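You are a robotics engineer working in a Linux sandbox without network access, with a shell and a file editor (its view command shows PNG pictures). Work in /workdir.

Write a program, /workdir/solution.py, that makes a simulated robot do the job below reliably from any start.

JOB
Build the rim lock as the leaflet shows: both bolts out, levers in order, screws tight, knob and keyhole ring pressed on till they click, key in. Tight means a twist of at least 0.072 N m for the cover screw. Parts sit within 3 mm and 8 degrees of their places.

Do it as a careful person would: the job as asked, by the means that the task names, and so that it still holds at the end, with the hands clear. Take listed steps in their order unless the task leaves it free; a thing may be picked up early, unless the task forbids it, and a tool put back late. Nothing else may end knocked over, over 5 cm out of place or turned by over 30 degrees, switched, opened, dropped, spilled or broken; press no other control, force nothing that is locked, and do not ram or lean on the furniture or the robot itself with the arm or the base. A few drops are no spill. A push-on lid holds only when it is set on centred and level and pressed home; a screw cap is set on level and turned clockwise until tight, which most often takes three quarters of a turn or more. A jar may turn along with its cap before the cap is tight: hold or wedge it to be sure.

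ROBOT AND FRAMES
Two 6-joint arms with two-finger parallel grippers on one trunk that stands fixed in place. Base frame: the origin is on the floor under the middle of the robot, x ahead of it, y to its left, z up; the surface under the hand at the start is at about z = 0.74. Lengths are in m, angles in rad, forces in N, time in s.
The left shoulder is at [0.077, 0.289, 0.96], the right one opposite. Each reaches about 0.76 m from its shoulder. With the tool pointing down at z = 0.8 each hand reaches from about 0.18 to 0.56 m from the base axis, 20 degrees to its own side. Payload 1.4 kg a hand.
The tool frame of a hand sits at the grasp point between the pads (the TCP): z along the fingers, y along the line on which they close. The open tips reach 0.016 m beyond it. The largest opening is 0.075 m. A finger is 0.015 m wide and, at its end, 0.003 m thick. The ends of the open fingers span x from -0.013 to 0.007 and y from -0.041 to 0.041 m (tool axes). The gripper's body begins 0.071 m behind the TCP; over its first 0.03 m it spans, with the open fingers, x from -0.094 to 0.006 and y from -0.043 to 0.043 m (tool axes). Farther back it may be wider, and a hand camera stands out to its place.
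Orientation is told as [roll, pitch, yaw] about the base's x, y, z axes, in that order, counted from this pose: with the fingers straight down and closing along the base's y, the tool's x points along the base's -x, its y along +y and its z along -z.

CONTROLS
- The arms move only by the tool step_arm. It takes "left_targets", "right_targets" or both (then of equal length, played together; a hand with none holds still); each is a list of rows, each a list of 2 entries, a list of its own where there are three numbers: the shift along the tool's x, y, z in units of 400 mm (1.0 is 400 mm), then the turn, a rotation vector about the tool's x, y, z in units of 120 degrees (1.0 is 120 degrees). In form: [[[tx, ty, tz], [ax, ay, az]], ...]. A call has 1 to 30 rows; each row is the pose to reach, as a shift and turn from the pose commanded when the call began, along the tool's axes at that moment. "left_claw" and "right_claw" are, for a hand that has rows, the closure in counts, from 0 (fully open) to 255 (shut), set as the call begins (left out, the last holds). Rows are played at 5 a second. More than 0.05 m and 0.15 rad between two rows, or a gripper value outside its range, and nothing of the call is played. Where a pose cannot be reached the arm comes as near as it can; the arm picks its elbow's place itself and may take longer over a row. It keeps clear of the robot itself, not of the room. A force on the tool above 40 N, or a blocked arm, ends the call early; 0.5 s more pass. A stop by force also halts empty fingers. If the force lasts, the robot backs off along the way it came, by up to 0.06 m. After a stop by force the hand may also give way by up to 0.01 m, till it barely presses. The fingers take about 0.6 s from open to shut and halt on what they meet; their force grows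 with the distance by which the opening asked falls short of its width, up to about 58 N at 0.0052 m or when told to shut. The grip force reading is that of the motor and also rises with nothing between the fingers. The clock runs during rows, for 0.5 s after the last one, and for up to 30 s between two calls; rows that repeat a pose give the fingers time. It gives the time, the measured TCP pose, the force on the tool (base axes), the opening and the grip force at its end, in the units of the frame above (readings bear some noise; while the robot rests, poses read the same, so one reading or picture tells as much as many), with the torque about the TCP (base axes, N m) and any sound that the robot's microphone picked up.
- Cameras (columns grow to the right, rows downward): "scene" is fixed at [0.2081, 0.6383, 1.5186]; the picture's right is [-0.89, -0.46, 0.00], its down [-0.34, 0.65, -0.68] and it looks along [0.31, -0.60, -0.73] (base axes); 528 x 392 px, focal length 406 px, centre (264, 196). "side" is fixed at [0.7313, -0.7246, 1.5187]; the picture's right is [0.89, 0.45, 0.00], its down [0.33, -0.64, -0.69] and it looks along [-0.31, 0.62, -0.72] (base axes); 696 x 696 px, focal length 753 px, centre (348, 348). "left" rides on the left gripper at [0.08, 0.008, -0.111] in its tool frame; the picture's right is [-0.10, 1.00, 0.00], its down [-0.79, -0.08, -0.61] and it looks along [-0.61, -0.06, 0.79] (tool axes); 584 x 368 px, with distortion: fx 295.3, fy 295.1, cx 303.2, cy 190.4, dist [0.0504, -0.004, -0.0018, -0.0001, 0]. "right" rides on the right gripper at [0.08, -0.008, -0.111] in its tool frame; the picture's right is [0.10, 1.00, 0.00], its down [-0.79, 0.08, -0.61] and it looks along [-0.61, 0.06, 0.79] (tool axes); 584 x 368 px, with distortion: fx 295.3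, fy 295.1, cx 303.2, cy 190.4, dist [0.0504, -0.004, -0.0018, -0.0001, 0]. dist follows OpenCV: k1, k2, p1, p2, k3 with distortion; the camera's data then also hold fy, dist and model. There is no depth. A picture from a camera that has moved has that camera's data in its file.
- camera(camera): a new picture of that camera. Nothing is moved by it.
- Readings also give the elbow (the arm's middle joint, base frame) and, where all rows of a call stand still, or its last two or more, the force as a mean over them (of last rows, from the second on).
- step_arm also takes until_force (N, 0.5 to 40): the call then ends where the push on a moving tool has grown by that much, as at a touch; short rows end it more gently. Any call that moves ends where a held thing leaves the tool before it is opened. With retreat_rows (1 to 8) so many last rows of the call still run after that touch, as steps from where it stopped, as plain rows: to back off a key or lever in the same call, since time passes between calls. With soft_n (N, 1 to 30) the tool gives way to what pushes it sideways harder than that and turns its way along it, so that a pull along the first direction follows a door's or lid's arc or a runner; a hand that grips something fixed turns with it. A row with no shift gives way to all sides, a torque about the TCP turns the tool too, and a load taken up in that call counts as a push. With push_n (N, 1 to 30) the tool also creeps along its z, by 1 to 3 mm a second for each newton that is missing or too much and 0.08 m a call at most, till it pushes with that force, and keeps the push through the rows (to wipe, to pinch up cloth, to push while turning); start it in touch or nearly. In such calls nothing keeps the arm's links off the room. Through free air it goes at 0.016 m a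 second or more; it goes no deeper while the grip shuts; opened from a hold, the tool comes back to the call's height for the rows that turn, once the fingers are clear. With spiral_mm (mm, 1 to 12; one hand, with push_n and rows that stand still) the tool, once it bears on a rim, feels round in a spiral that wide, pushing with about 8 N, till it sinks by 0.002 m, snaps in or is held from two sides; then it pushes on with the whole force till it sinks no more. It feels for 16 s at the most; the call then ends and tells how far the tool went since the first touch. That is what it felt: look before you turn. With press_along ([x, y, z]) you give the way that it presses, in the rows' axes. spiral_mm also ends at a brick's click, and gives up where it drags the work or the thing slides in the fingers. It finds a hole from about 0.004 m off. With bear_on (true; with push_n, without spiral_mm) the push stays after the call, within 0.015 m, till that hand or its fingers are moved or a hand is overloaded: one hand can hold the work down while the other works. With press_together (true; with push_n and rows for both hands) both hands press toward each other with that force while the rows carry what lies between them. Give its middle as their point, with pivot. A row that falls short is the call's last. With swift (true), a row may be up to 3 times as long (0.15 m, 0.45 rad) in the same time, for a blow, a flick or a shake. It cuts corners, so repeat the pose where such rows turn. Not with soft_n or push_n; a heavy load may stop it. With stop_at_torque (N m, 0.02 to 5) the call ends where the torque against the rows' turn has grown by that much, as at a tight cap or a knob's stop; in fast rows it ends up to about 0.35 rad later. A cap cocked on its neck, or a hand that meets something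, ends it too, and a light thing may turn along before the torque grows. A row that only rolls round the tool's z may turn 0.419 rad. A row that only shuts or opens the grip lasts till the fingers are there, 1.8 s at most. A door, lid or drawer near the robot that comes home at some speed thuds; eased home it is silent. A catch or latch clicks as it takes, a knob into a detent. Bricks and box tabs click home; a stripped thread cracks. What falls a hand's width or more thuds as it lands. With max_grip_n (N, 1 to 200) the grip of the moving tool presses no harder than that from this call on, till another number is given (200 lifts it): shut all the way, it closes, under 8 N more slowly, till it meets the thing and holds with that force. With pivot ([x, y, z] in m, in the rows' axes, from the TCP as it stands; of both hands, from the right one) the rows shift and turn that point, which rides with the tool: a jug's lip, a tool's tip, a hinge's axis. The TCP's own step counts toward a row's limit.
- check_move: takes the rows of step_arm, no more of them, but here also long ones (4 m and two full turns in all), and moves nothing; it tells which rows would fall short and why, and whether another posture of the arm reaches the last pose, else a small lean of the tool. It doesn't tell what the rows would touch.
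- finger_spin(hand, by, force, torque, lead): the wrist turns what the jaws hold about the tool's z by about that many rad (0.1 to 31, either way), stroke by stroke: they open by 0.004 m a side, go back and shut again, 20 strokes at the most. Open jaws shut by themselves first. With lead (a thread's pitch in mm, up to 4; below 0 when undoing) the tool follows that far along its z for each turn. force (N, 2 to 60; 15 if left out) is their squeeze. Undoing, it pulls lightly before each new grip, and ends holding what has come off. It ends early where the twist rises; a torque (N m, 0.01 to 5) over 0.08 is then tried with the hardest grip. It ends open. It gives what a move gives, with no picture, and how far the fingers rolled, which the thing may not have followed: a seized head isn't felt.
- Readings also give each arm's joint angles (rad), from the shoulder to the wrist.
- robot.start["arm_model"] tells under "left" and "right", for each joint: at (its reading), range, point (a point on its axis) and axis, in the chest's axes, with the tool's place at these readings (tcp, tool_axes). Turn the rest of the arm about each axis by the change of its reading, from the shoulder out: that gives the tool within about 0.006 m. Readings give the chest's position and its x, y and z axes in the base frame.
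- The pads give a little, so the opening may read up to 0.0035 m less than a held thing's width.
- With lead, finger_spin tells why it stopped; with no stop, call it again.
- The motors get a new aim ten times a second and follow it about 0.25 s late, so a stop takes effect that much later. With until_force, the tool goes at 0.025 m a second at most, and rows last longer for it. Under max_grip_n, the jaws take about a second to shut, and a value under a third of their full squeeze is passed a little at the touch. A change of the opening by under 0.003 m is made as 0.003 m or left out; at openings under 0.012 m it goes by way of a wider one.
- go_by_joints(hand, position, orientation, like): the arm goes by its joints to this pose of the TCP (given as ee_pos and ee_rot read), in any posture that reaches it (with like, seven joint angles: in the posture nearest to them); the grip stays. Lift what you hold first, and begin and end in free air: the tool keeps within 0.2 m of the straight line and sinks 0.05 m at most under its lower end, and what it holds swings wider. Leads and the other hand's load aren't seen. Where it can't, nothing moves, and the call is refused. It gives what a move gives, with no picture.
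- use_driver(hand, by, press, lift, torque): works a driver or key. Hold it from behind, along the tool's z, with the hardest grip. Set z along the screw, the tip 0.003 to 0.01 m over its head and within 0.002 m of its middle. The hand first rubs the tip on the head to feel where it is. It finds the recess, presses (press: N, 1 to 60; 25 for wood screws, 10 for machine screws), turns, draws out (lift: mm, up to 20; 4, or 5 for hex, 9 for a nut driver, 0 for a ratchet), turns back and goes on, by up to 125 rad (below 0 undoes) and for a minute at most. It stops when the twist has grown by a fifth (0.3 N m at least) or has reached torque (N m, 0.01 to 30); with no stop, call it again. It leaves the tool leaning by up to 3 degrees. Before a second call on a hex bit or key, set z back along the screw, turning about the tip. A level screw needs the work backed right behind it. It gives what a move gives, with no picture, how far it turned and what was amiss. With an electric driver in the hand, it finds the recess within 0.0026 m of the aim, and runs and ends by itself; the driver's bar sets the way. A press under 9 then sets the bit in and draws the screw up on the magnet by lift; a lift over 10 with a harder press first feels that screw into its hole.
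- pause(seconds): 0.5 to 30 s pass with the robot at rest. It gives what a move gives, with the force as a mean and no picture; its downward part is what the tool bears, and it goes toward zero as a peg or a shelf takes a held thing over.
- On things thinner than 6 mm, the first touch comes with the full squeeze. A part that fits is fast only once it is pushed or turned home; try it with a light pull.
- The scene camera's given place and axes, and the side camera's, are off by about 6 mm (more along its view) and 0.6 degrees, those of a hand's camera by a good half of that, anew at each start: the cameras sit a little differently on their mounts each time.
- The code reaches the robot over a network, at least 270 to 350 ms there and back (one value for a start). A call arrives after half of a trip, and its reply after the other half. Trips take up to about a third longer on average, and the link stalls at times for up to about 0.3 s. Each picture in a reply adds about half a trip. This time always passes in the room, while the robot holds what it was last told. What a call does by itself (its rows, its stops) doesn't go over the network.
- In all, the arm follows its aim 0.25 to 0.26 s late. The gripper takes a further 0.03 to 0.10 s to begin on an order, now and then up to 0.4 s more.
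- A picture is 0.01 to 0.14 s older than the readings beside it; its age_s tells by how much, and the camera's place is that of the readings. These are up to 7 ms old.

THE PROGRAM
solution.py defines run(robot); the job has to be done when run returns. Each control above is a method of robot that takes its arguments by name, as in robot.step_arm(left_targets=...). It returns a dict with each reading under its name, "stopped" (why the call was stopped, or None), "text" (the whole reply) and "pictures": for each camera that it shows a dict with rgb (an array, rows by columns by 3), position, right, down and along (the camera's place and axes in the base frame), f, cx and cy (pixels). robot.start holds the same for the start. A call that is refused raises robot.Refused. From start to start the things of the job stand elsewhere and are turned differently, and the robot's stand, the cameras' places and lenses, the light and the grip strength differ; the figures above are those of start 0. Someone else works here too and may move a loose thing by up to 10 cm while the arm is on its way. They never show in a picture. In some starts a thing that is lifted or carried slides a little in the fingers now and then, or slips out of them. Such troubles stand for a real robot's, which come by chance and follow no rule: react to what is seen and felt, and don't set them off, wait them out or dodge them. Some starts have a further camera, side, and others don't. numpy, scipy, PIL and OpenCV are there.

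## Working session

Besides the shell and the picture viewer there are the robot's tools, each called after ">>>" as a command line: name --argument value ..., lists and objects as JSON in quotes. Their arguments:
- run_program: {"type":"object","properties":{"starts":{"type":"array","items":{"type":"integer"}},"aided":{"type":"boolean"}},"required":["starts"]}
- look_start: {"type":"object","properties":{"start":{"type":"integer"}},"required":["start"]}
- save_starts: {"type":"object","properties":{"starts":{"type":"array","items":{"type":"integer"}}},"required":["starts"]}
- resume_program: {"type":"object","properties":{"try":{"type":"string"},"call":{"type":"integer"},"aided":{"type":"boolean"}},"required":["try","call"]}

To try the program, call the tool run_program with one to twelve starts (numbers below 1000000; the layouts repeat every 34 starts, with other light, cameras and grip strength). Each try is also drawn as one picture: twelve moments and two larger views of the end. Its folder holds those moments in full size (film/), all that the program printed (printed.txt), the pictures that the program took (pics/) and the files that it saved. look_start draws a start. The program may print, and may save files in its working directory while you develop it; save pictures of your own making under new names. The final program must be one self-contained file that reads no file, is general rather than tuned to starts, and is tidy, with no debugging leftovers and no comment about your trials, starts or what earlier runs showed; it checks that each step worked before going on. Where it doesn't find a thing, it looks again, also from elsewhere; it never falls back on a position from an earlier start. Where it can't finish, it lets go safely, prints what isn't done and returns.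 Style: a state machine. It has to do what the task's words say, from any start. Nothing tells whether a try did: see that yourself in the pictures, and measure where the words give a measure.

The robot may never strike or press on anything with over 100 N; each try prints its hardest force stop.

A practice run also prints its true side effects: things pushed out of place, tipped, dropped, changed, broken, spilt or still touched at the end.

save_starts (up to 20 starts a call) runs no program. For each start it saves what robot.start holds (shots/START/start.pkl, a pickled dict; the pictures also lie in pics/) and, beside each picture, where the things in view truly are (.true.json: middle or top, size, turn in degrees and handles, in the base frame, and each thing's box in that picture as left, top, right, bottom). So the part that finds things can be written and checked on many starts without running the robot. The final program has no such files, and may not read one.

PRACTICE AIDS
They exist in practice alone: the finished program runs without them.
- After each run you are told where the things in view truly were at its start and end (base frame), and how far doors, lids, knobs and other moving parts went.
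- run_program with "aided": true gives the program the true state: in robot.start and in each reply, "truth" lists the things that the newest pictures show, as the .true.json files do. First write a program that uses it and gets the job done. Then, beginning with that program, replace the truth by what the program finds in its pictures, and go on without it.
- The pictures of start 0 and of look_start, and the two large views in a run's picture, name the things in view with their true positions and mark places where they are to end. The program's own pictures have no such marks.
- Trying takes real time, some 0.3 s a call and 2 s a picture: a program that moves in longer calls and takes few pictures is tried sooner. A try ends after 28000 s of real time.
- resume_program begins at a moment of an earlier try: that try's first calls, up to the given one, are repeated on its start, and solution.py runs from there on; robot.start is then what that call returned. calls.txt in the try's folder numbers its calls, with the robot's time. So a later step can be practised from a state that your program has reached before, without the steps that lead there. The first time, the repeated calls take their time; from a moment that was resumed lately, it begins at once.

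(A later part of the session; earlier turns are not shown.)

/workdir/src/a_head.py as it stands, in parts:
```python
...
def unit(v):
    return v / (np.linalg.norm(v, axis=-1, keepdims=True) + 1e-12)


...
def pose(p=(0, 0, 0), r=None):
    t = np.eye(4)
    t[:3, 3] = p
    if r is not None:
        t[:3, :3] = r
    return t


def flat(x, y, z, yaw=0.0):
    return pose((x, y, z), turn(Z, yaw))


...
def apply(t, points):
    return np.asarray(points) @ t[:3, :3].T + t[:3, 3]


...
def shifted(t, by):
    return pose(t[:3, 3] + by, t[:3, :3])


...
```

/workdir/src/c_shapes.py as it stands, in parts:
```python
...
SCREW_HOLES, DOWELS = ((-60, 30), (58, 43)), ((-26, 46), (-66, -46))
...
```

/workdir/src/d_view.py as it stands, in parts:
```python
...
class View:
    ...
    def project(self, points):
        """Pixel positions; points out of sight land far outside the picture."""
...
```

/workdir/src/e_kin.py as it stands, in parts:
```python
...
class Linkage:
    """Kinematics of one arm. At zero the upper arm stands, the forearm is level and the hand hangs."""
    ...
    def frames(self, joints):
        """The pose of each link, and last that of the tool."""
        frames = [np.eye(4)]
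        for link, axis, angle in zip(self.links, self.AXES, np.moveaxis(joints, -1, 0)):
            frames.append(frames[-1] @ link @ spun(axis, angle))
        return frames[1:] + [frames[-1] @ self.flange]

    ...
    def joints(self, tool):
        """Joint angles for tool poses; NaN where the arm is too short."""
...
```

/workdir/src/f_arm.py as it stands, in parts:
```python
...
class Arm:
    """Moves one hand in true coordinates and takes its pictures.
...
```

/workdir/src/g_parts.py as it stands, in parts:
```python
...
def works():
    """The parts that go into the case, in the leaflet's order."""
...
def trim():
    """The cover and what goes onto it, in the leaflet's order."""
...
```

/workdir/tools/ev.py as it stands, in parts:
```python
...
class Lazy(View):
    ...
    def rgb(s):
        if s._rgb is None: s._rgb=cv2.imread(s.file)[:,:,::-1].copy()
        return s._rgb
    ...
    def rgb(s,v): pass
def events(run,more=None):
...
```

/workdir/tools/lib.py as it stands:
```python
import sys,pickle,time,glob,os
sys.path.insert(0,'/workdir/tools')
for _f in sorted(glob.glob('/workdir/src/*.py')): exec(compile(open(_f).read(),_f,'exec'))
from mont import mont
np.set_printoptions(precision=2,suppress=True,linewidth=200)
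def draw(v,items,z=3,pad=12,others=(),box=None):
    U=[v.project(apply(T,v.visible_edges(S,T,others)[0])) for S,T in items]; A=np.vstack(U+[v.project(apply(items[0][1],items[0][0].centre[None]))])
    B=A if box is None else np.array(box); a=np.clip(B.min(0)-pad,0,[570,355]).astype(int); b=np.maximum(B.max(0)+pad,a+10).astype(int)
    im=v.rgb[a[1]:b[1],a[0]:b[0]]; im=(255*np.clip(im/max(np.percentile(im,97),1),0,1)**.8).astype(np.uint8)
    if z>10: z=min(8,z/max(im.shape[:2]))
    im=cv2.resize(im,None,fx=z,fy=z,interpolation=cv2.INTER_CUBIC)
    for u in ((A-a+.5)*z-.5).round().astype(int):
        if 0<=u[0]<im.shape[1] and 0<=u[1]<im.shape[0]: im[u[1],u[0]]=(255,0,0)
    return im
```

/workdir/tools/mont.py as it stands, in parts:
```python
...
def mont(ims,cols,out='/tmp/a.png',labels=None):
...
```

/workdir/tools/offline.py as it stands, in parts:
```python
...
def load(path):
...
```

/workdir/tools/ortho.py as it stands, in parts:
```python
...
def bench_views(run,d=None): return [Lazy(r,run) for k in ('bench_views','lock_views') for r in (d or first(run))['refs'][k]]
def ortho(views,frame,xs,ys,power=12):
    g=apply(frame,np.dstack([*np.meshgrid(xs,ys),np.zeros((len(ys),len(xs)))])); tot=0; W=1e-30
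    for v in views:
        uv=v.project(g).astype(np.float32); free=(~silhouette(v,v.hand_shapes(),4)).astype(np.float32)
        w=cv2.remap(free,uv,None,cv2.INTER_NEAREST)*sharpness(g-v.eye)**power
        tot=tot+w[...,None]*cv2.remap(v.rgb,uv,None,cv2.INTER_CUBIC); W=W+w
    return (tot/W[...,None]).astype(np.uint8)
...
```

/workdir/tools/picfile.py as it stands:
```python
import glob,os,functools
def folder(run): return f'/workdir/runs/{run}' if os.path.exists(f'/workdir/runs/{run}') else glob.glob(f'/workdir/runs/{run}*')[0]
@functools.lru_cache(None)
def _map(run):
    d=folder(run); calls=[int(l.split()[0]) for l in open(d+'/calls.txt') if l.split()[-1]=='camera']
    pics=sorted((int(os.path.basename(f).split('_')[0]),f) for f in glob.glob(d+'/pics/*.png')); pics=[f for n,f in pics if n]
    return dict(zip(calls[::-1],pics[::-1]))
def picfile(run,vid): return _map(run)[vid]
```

View /tmp/b.png

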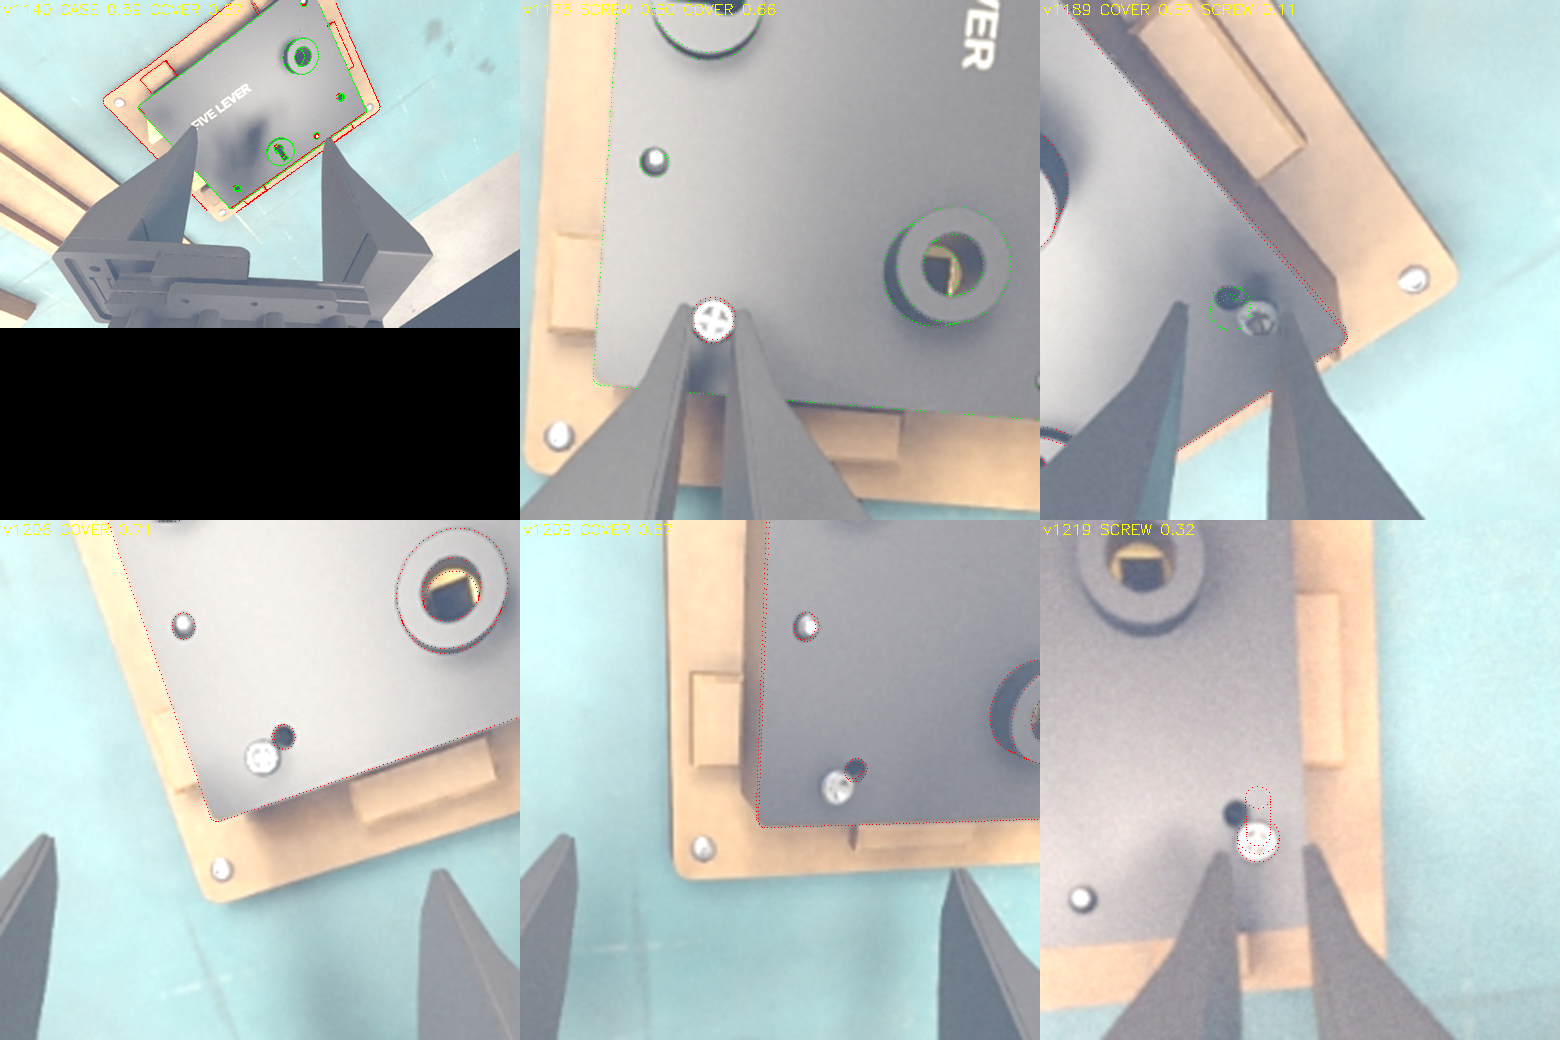

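View /tmp/a.png

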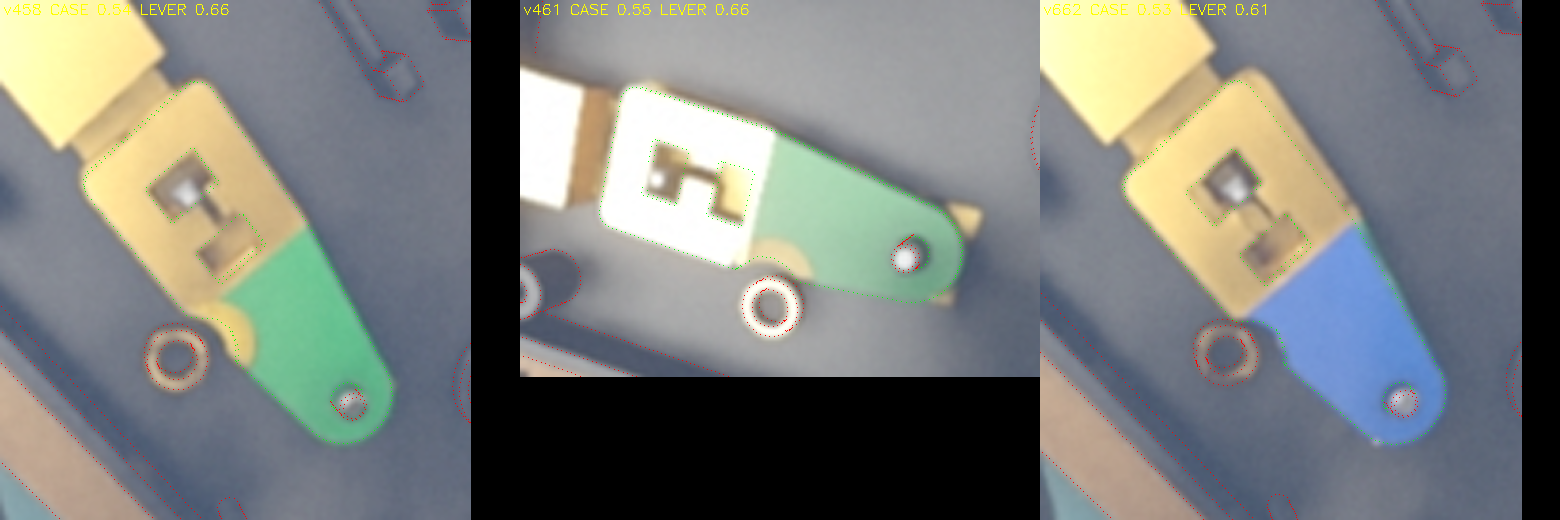

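```bash
cd /workdir && export OMP_NUM_THREADS=1; cat > /tmp/z.py <<'E'
import sys; sys.path.insert(0,'/workdir/tools')
from ev import *
run='036_start113'; V,F=events(run); ims=[];L=[]
for vid in (1172,1175,1189,1196,1199,1206,1209,1215,1219,1232,1242,1245):
    v=V[vid]; f=[f for f in F if f.name=='COVER' and f.views[0].vid==vid]
    p=apply(f[0].found,(*SCREW_HOLES[0],3)) if f else np.array([430.4,-213.5,775])
    c=v.project(p[None])[0].astype(int); r=22 if vid>1175 else 30
    im=v.rgb[max(c[1]-r,0):c[1]+r,c[0]-r:c[0]+r]; im=(255*np.clip(im/max(np.percentile(im,97),1),0,1)**.6).astype(np.uint8)
    s=unit(v.eye-p); ims.append(cv2.resize(im,(380,380),interpolation=cv2.INTER_CUBIC)); L.append('%d sight %s'%(vid,s.round(2)))
mont(ims,4,labels=L)
E
rm -f /tmp/a.png; python3 /tmp/z.py; grep -n "^1209" runs/036_start113/log.txt | grep fits | cut -c100-300; sed -n 1176,1184p runs/036_start113/calls.txt | cut -c1-200;  awk '$1>=1176 && $1<=1184' runs/036_start113/log.txt | cut -c1-170
```

```text
1206, 1209] -> True ('[428.3 -216.8 783.6]', 'tumbled', 'up', array([-0.56,  0.16, -0.81]))
1176 2656.8 s step_arm
1177 2658.2 s step_arm
1178 2659.5 s step_arm
1179 2661.9 s step_arm
1180 2663.2 s step_arm
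1181 2664.5 s step_arm
1182 2666.7 s step_arm
1183 2668.7 s step_arm
1184 2670.5 s step_arm
1178 2659.5      sink from [1.2 -0.3 7.4] to [2.2 0.6 4.1] in 2 False
1179 2661.9       hop [-2.2 -0.6 0.0] went [-2.8 0.1 -3.2] at [-0.6 0.7 0.9]
1180 2663.2      sink from [-0.6 0.7 0.9] to [-1.0 0.7 -0.9] in 1 True
1180 2663.2     FEEL first screw True calls 4 [-1.0 0.7 -0.9][0.5 -0.1 0.1]
1182 2666.7     opening right 18.3 -> 18.1 tool went [-0.1 -0.3 0.3]
1183 2668.7 == fasten first screw (real 5155 s, cpu 286 s)
1183 2668.7 == screw_down first screw (real 5155 s, cpu 286 s)
1184 2670.5     opening right 19.0 -> 18.1 tool went [0.7 -0.2 0.4]
```

View /tmp/a.png

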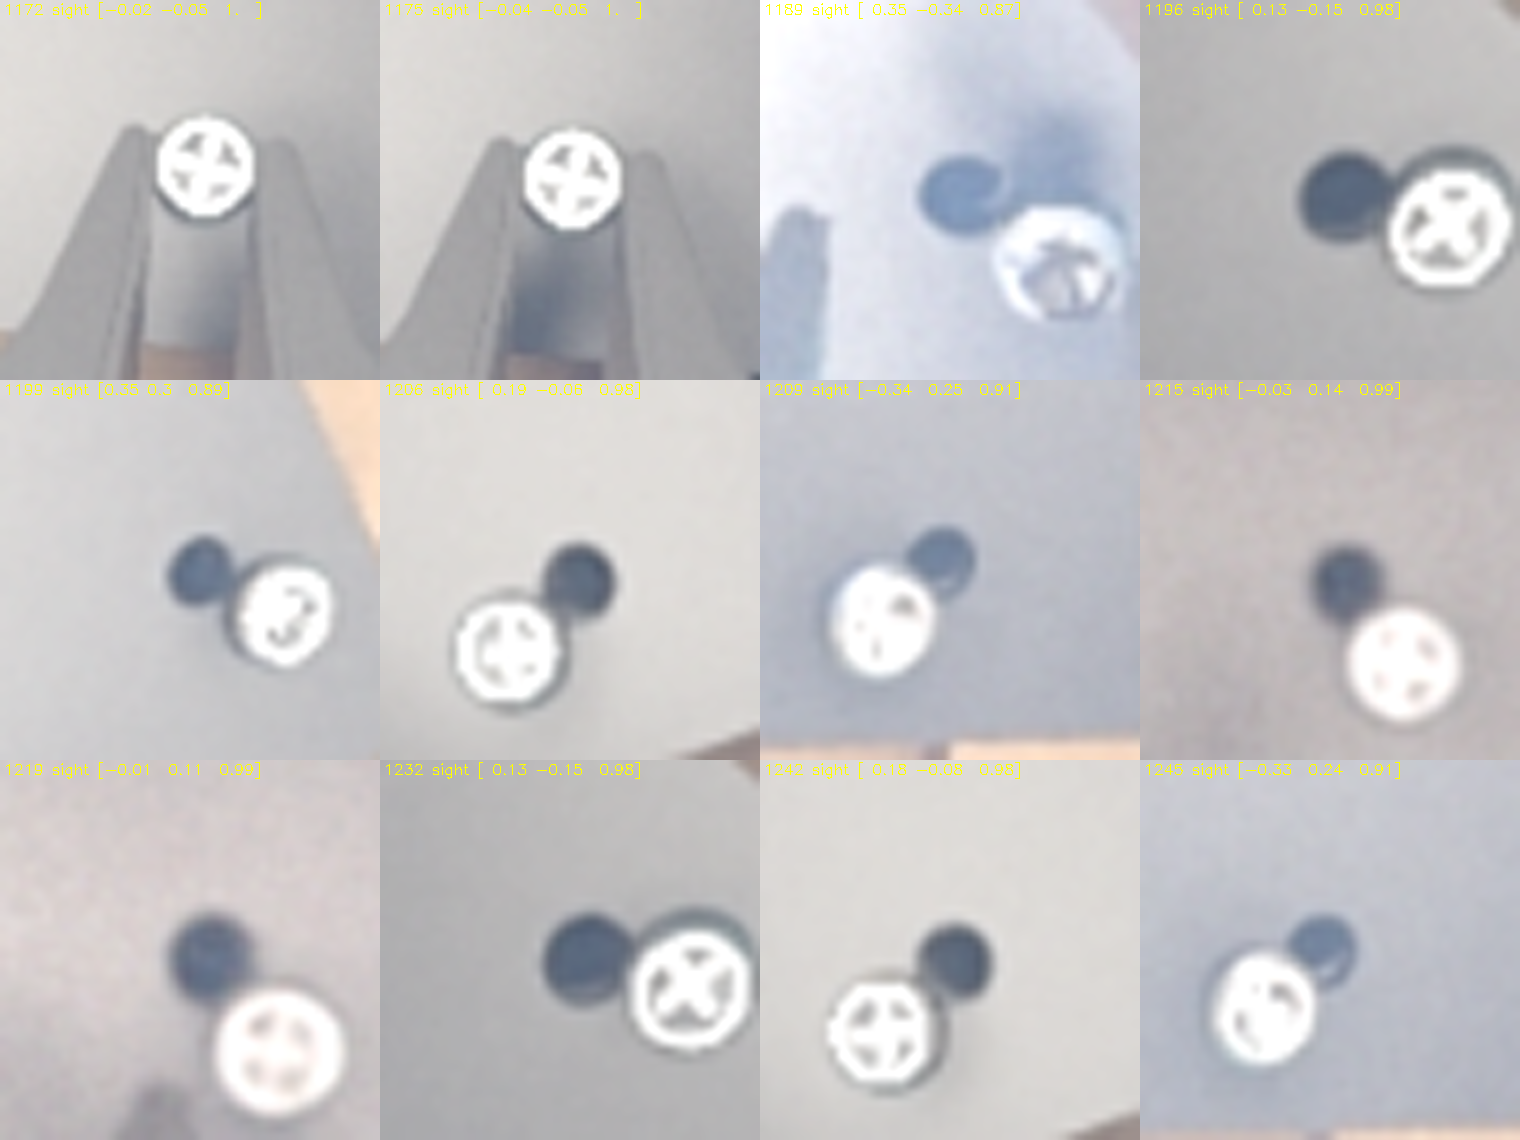

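```bash
cd /workdir && export OMP_NUM_THREADS=1; cat tools/hunt.py; cat tools/layouts.py; grep -h CONVINCING runs/036*/log.txt | awk '{print $4,$5,$(NF-2),$NF}' | sed 's/ score//' | sort | awk '{k=$1; if($2=="lever"||$2=="screw")k=$1" "$2; a[k]=a[k]" "$(NF-1)"/"$NF} END{for(k in a)print k,a[k]}' | sort
```

```text
"""hunt.py RUN [k]: replays the k-th examine of a run offline"""
from ev import *
from snap import load_snap
def hunts(run):
    more=[]; events(run,more); out=[]; adds=[]
    for e,V in more:
        if e[0]=='add': adds.append((e,V))
        else: out.append((e,[a for a in adds if a[0][2] in e[2]])); 
    if not out or adds[-1][0][6]>out[-1][0][6]:
        import re; l=[x for x in open(folder(run)+'/log.txt') if 'EXAMINE [' in x][-1]; spot=np.array(list(map(float,l.split('[')[1].split(']')[0].split()))); c=int(l.split()[0])
        f=int([x for x in open(folder(run)+'/log.txt') if '== find' in x][-1].split()[0]); mine=[a for a in adds if a[0][6]>f]
        out.append((('examine',mine[0][0][1],[a[0][2] for a in mine],spot,None,[],mine[-1][0][6]),mine))
    return out
def setup(run,e,adds):
    snaps=[int(os.path.basename(f)[:-4]) for f in glob.glob(folder(run)+'/snap/*.pkl')]; job=load_snap(os.path.basename(folder(run)),max(s for s in snaps if s<adds[0][0][6])); B=job.bench
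    for t in B.things: t.where=adds[-1][0][5][t.name]
    H=Hunt(B,B.named[e[1]]); H.fresh=[]; lock=[r['vid'] for r in job.d['refs']['lock_views']]; H.lock=[]
    for (_,name,vid,bid,scene,wh,call),V in adds:
        before=bid and V[bid]
        if before: before.scene={t:scene[t.name] for t in B.things}
        v=H.add(V[vid],before or None)
        if before: H.revisited[before]=v
        else: H.fresh.append(v)
        if bid in lock: H.lock.append(v)
    B.lock_views=[b for b in H.revisited if b.vid in lock]
    H.add=lambda v,b=None:v; B.register=lambda v:v; B.look_twice=lambda *a:H.fresh[-2:]
    H.fits=[]; fit=H.fit; H.fit=lambda *a:H.fits.append(fit(*a)) or H.fits[-1]
    conv=H.convincing; H.convincing=lambda s,a:print('  score %.2f agreement %.2f'%(s,a)) or conv(s,a)
    return B,H
def pictures(B,H,spot,size=300):
    ims=[]; p=H.part; W=p.where if p.where is not None else max(H.fits,key=lambda f:f[0])[1]
    for v in H.fresh[-2:]:
        u=v.project(spot); h=max(30,p.shape.radius*1.5*295/np.linalg.norm(v.eye-spot)); box=[u-h,u+h]
        ims.append(draw(v,[(p.shape,W)],size,0,B.others(p),box)); a=np.clip(u-h,0,[570,355]).astype(int); b=(u+h).astype(int)
        ims.append(cv2.resize(v.materials['sought'][a[1]:b[1],a[0]:b[0]],ims[-1].shape[1::-1]))
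    return ims
if __name__=='__main__':
    ims=[]; labels=[]
    for arg in sys.argv[1:]:
        run,*ks=arg.split(':'); HH=hunts(run)
        for k in map(int,ks) if ks else range(len(HH)):
            e,adds=HH[k]; B,H=setup(run,e,adds); t=time.time(); r=H.examine(e[3])
            print(run,k,e[1],r,'%.1f s'%(time.time()-t),' '.join('%.2f'%s for s,_ in H.fits),r and (H.part.middle,H.part.tumbled,H.part.where[2,:3]))
            ims+=pictures(B,H,e[3],380); labels+=['%s:%d %s'%(run,k,e[1]),'','','']
    mont(ims,4,labels=labels)
from offline import *
CASES=pickle.load(open('/workdir/dev/cases.pkl','rb')); CASES[23]=(520,-95,90); CASES[29]=(450,-140,90)
LEAF=pickle.load(open('/workdir/dev/leaflets.pkl','rb'))
def fake_clutter(n):
    c=Clutter.__new__(Clutter); b=LEAF[n].copy(); b[:,:150]&=False; b[:,-150:]&=False; b=ndimage.binary_dilation(b,iterations=3); c.low=np.array([150.,-600.])
    b[:25]=True; vars(c).update(__import__('oldclutter').upgrade(dict(low=c.low,to_any=1-b*1)))
    return c
def layout(n):
    r=R(); r.start=pickle.load(open(f'/workdir/shots/{n}/start.pkl','rb')); B=Bench([Arm(r,s) for s in('right','left')]); B.clutter=fake_clutter(n)
    rng=np.random.default_rng(n); T=truth(n); used=[]
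    lev=[t for t in T if 'lever' in t['name']]; yaw=lev[0]['yaw']+180
    B.case.where=flat(*CASES[n][:2],TABLE,CASES[n][2])
    for p in B.parts:
        ts=[t for t in T if t['name']==NAMES.get(p.name,p.name.replace(' lever',' lock lever')) and t not in used]
        if not ts: continue
        t=ts[0]; used.append(t); y=t['yaw']+{'follower':90}.get(p.name,180)
        if p.name in('key','first screw','second screw'): y=rng.uniform(0,360)
        W=flat(0,0,TABLE,y)@p.rests[0]; d=np.array(t['centre'])*1000-apply(W,p.shape.centre)
        p.where=shifted(W,d*(1,1,p.name in('cover','spindle')))
    B.rack.where=shifted(B.named['blue lever'].where,-14*Z); B.stand.where=shifted(B.named['spindle'].where,-4*Z)
    return B
def att(T): 
    z=T[:3,2]; return '%2.0f°'%np.degrees(np.arccos(-z[2]))
blue lever  0.25/0.07 0.25/0.13 0.25/0.36 0.27/-0.05 0.28/-0.23 0.29/-0.33 0.29/0.35 0.32/-0.20 0.46/-0.15 0.61/-0.00 0.63/0.28 0.69/0.63 0.70/0.17 0.70/0.28 0.72/0.41
cover  0.66/0.39 0.67/0.37 0.67/0.41
deadbolt  0.74/0.90 0.75/0.78 0.75/0.97 0.76/0.97 0.78/0.96 0.79/0.91 0.79/0.94
first screw  0.29/0.52 0.42/0.24 0.44/0.31 0.44/0.32 0.45/0.24 0.46/0.17 0.69/0.70 0.73/0.73
follower  0.20/0.76 0.21/0.91 0.23/0.92 0.23/0.94 0.31/0.86 0.67/0.87 0.71/0.87 0.71/0.92 0.72/0.88
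green lever  0.58/0.32 0.66/0.07 0.66/0.16 0.66/0.44 0.67/0.04 0.67/0.04 0.71/0.31 0.72/0.27
latch  0.70/0.94 0.75/0.93 0.75/0.94 0.77/0.96 0.78/0.96 0.79/0.93
red lever  0.61/0.44 0.62/0.55 0.63/0.49 0.63/0.62 0.65/0.69 0.66/0.61 0.68/0.67 0.74/0.97
second screw  0.10/0.92 0.19/0.77 0.24/0.60 0.25/0.34 0.31/0.40 0.70/0.65
spindle  0.41/0.15 0.41/0.34 0.42/0.07 0.47/0.47
spring  0.00/0.98 0.04/0.57 0.05/0.00 0.08/-0.83 0.09/0.00 0.11/-0.01 0.11/0.47 0.13/0.39 0.14/0.05 0.15/-0.07 0.18/-0.07 0.18/0.65 0.20/-0.10 0.22/0.56 0.23/0.55 0.26/0.25 0.29/0.33 0.40/0.70 0.43/0.79 0.44/0.36
white lever  0.63/0.31 0.69/0.38 0.70/0.33 0.72/0.15 0.74/0.20
yellow lever  0.17/0.68 0.61/0.54 0.64/0.28 0.67/0.34 0.67/0.59 0.71/0.53 0.72/0.36 0.74/0.58
```

```bash
cd /workdir && export OMP_NUM_THREADS=1; cat > /tmp/o.py <<'E'
import sys; sys.path.insert(0,'/workdir/tools')
from ortho import *
def crop(views,x,y,z,w,h,res=0.4,yaw=0):
    F=flat(x,y,z,yaw)@pose(r=np.diag([1,-1,-1.])); im=ortho(views,F,np.arange(-w,w,res),np.arange(-h,h,res),40).copy()
    for k in range(-w//10*10,w,10): cv2.line(im,(int((k+w)/res),0),(int((k+w)/res),12 if k%50 else 25),(255,0,0),1)
    for k in range(-h//10*10,h,10): cv2.line(im,(0,int((k+h)/res)),(12 if k%50 else 25,int((k+h)/res)),(255,0,0),1)
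    return im
ims=[]
if __name__=='__main__':
    ims.append(crop(bench_views('036_start110'),480,-405,752,150,50))
    ims.append(crop(bench_views('036_start109'),460,-425,752,150,50))
    ims.append(crop(bench_views('036_start104'),460,-470,752,150,70))
    V,F=events('036_start105'); ims.append(crop([V[903]],520,-400,754,150,70))
    V,F=events('036_start102'); ims.append(crop([v for k,v in V.items() if 900<k<1500],500,-400,754,150,110))
    V,F=events('036_start113'); ims.append(crop([v for k,v in V.items() if 1140<k<1500],560,-380,754,150,110))
    mont(ims,2)
E
rm -f /tmp/a.png; timeout 400 python3 /tmp/o.py
```

```text
(no output)
```

View /tmp/a.png

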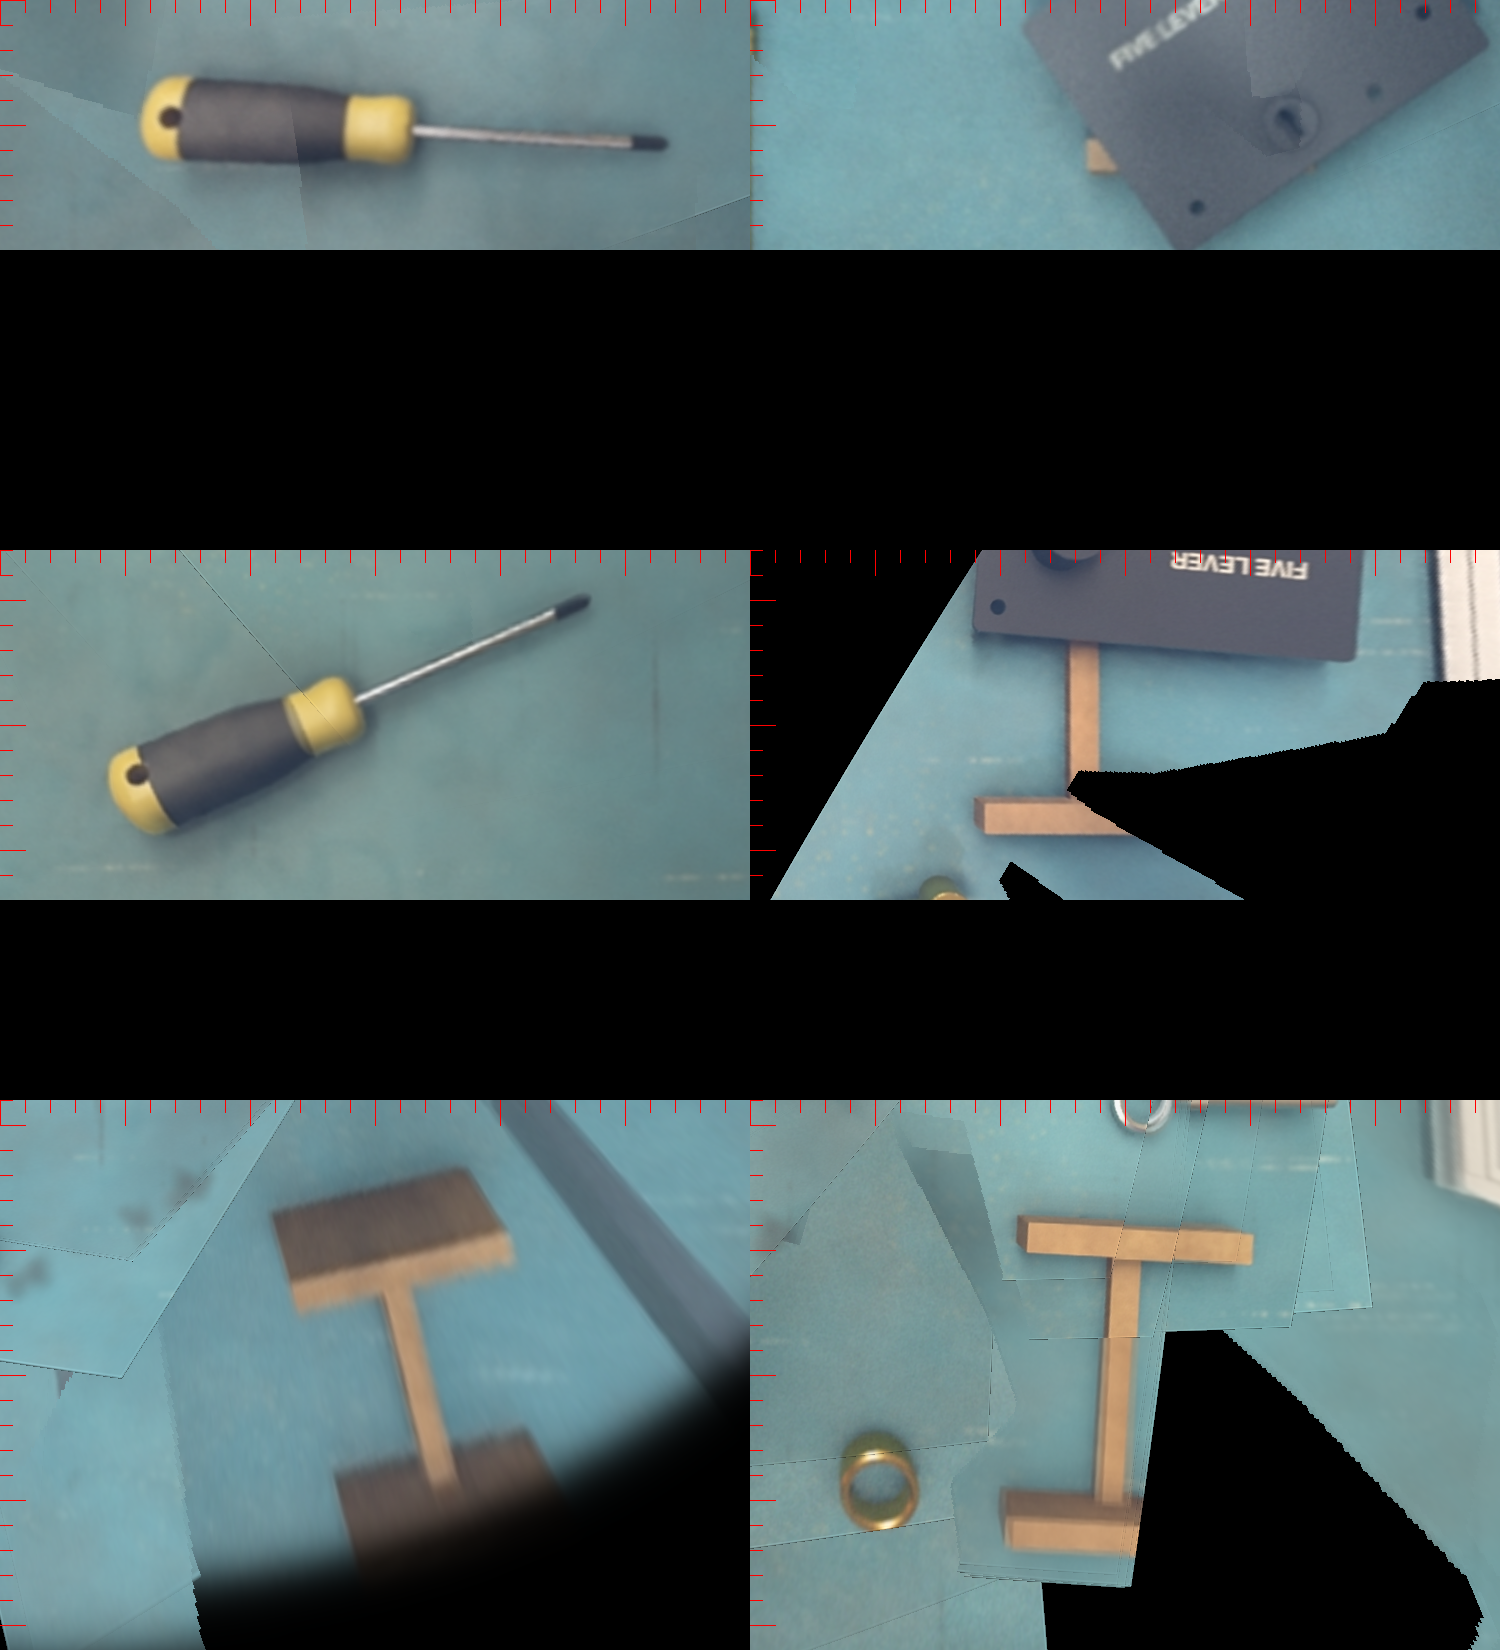

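```bash
cd /workdir && export OMP_NUM_THREADS=1; cat > /tmp/w.py <<'E'
import sys; sys.path.insert(0,'/workdir/tools')
from snap import *
import collections
W=collections.defaultdict(list); LAG=np.array([2.5,3.5,6.5,6.5,2.8,3.0])/1000
job=None
for f in sorted(glob.glob('/workdir/runs/0[123]*/snap/*.pkl')):
    try: d=pickle.load(open(f,'rb'))
    except Exception: continue
    if d['state'] not in('fit','set_down','hand_over') or 'hold' not in d or d.get('job',{}).get('setbacks',0): continue
    r=R(); r.start=d['start']; k=d['hold'][0]; a=Arm(r,('right','left')[k]); v=d['arms'][k]
    if len(v['errors'])!=len(a.errors) or 'load' not in v or not len(v['load']): continue
    vars(a).update(v); L=a.linkage; q=L.joints(a.reading); res=L.joints(a.aim)-q
    res-=LAG*np.tanh((q-L.joints(shifted(a.reading,-40*Z)))/0.01)
    fr=L.frames(q+a.errors[:6]); p=apply(fr[-1],a.load.mean(0)); c=np.array([np.cross(F[:3,j],p-F[:3,3])@-Z for F,j in zip(fr,Linkage.AXES)])/a.STIFFNESS
    w=-c@res/(c@c)
    if np.isfinite(w): W[d['part'].split()[-1]].append(w)
P={p.name.split()[-1]:p for p in [*works(),*trim()]}
for n,l in W.items(): print(n,len(l),'w %.2f +- %.2f'%(np.median(l),np.std(l)),'vol*8 %.2f'%(P[n].shape.voxels.sum()/8*8e-6*9.81))
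E
timeout 500 python3 /tmp/w.py
```

```text
deadbolt 14 w 1.44 +- 0.45 vol*8 1.45
lever 36 w 0.43 +- 0.46 vol*8 0.36
latch 5 w 0.79 +- 0.49 vol*8 1.08
follower 5 w -0.11 +- 0.19 vol*8 0.30
spring 5 w -0.57 +- 0.37 vol*8 0.11
cover 5 w 2.90 +- 0.14 vol*8 4.28
screw 8 w 0.23 +- 0.35 vol*8 0.04
spindle 2 w 0.41 +- 0.19 vol*8 0.24
rose 2 w 0.43 +- 0.06 vol*8 0.54
knob 1 w 1.72 +- 0.00 vol*8 3.65
key 2 w 0.04 +- 0.24 vol*8 0.22
ring 1 w 0.02 +- 0.00 vol*8 0.21
```

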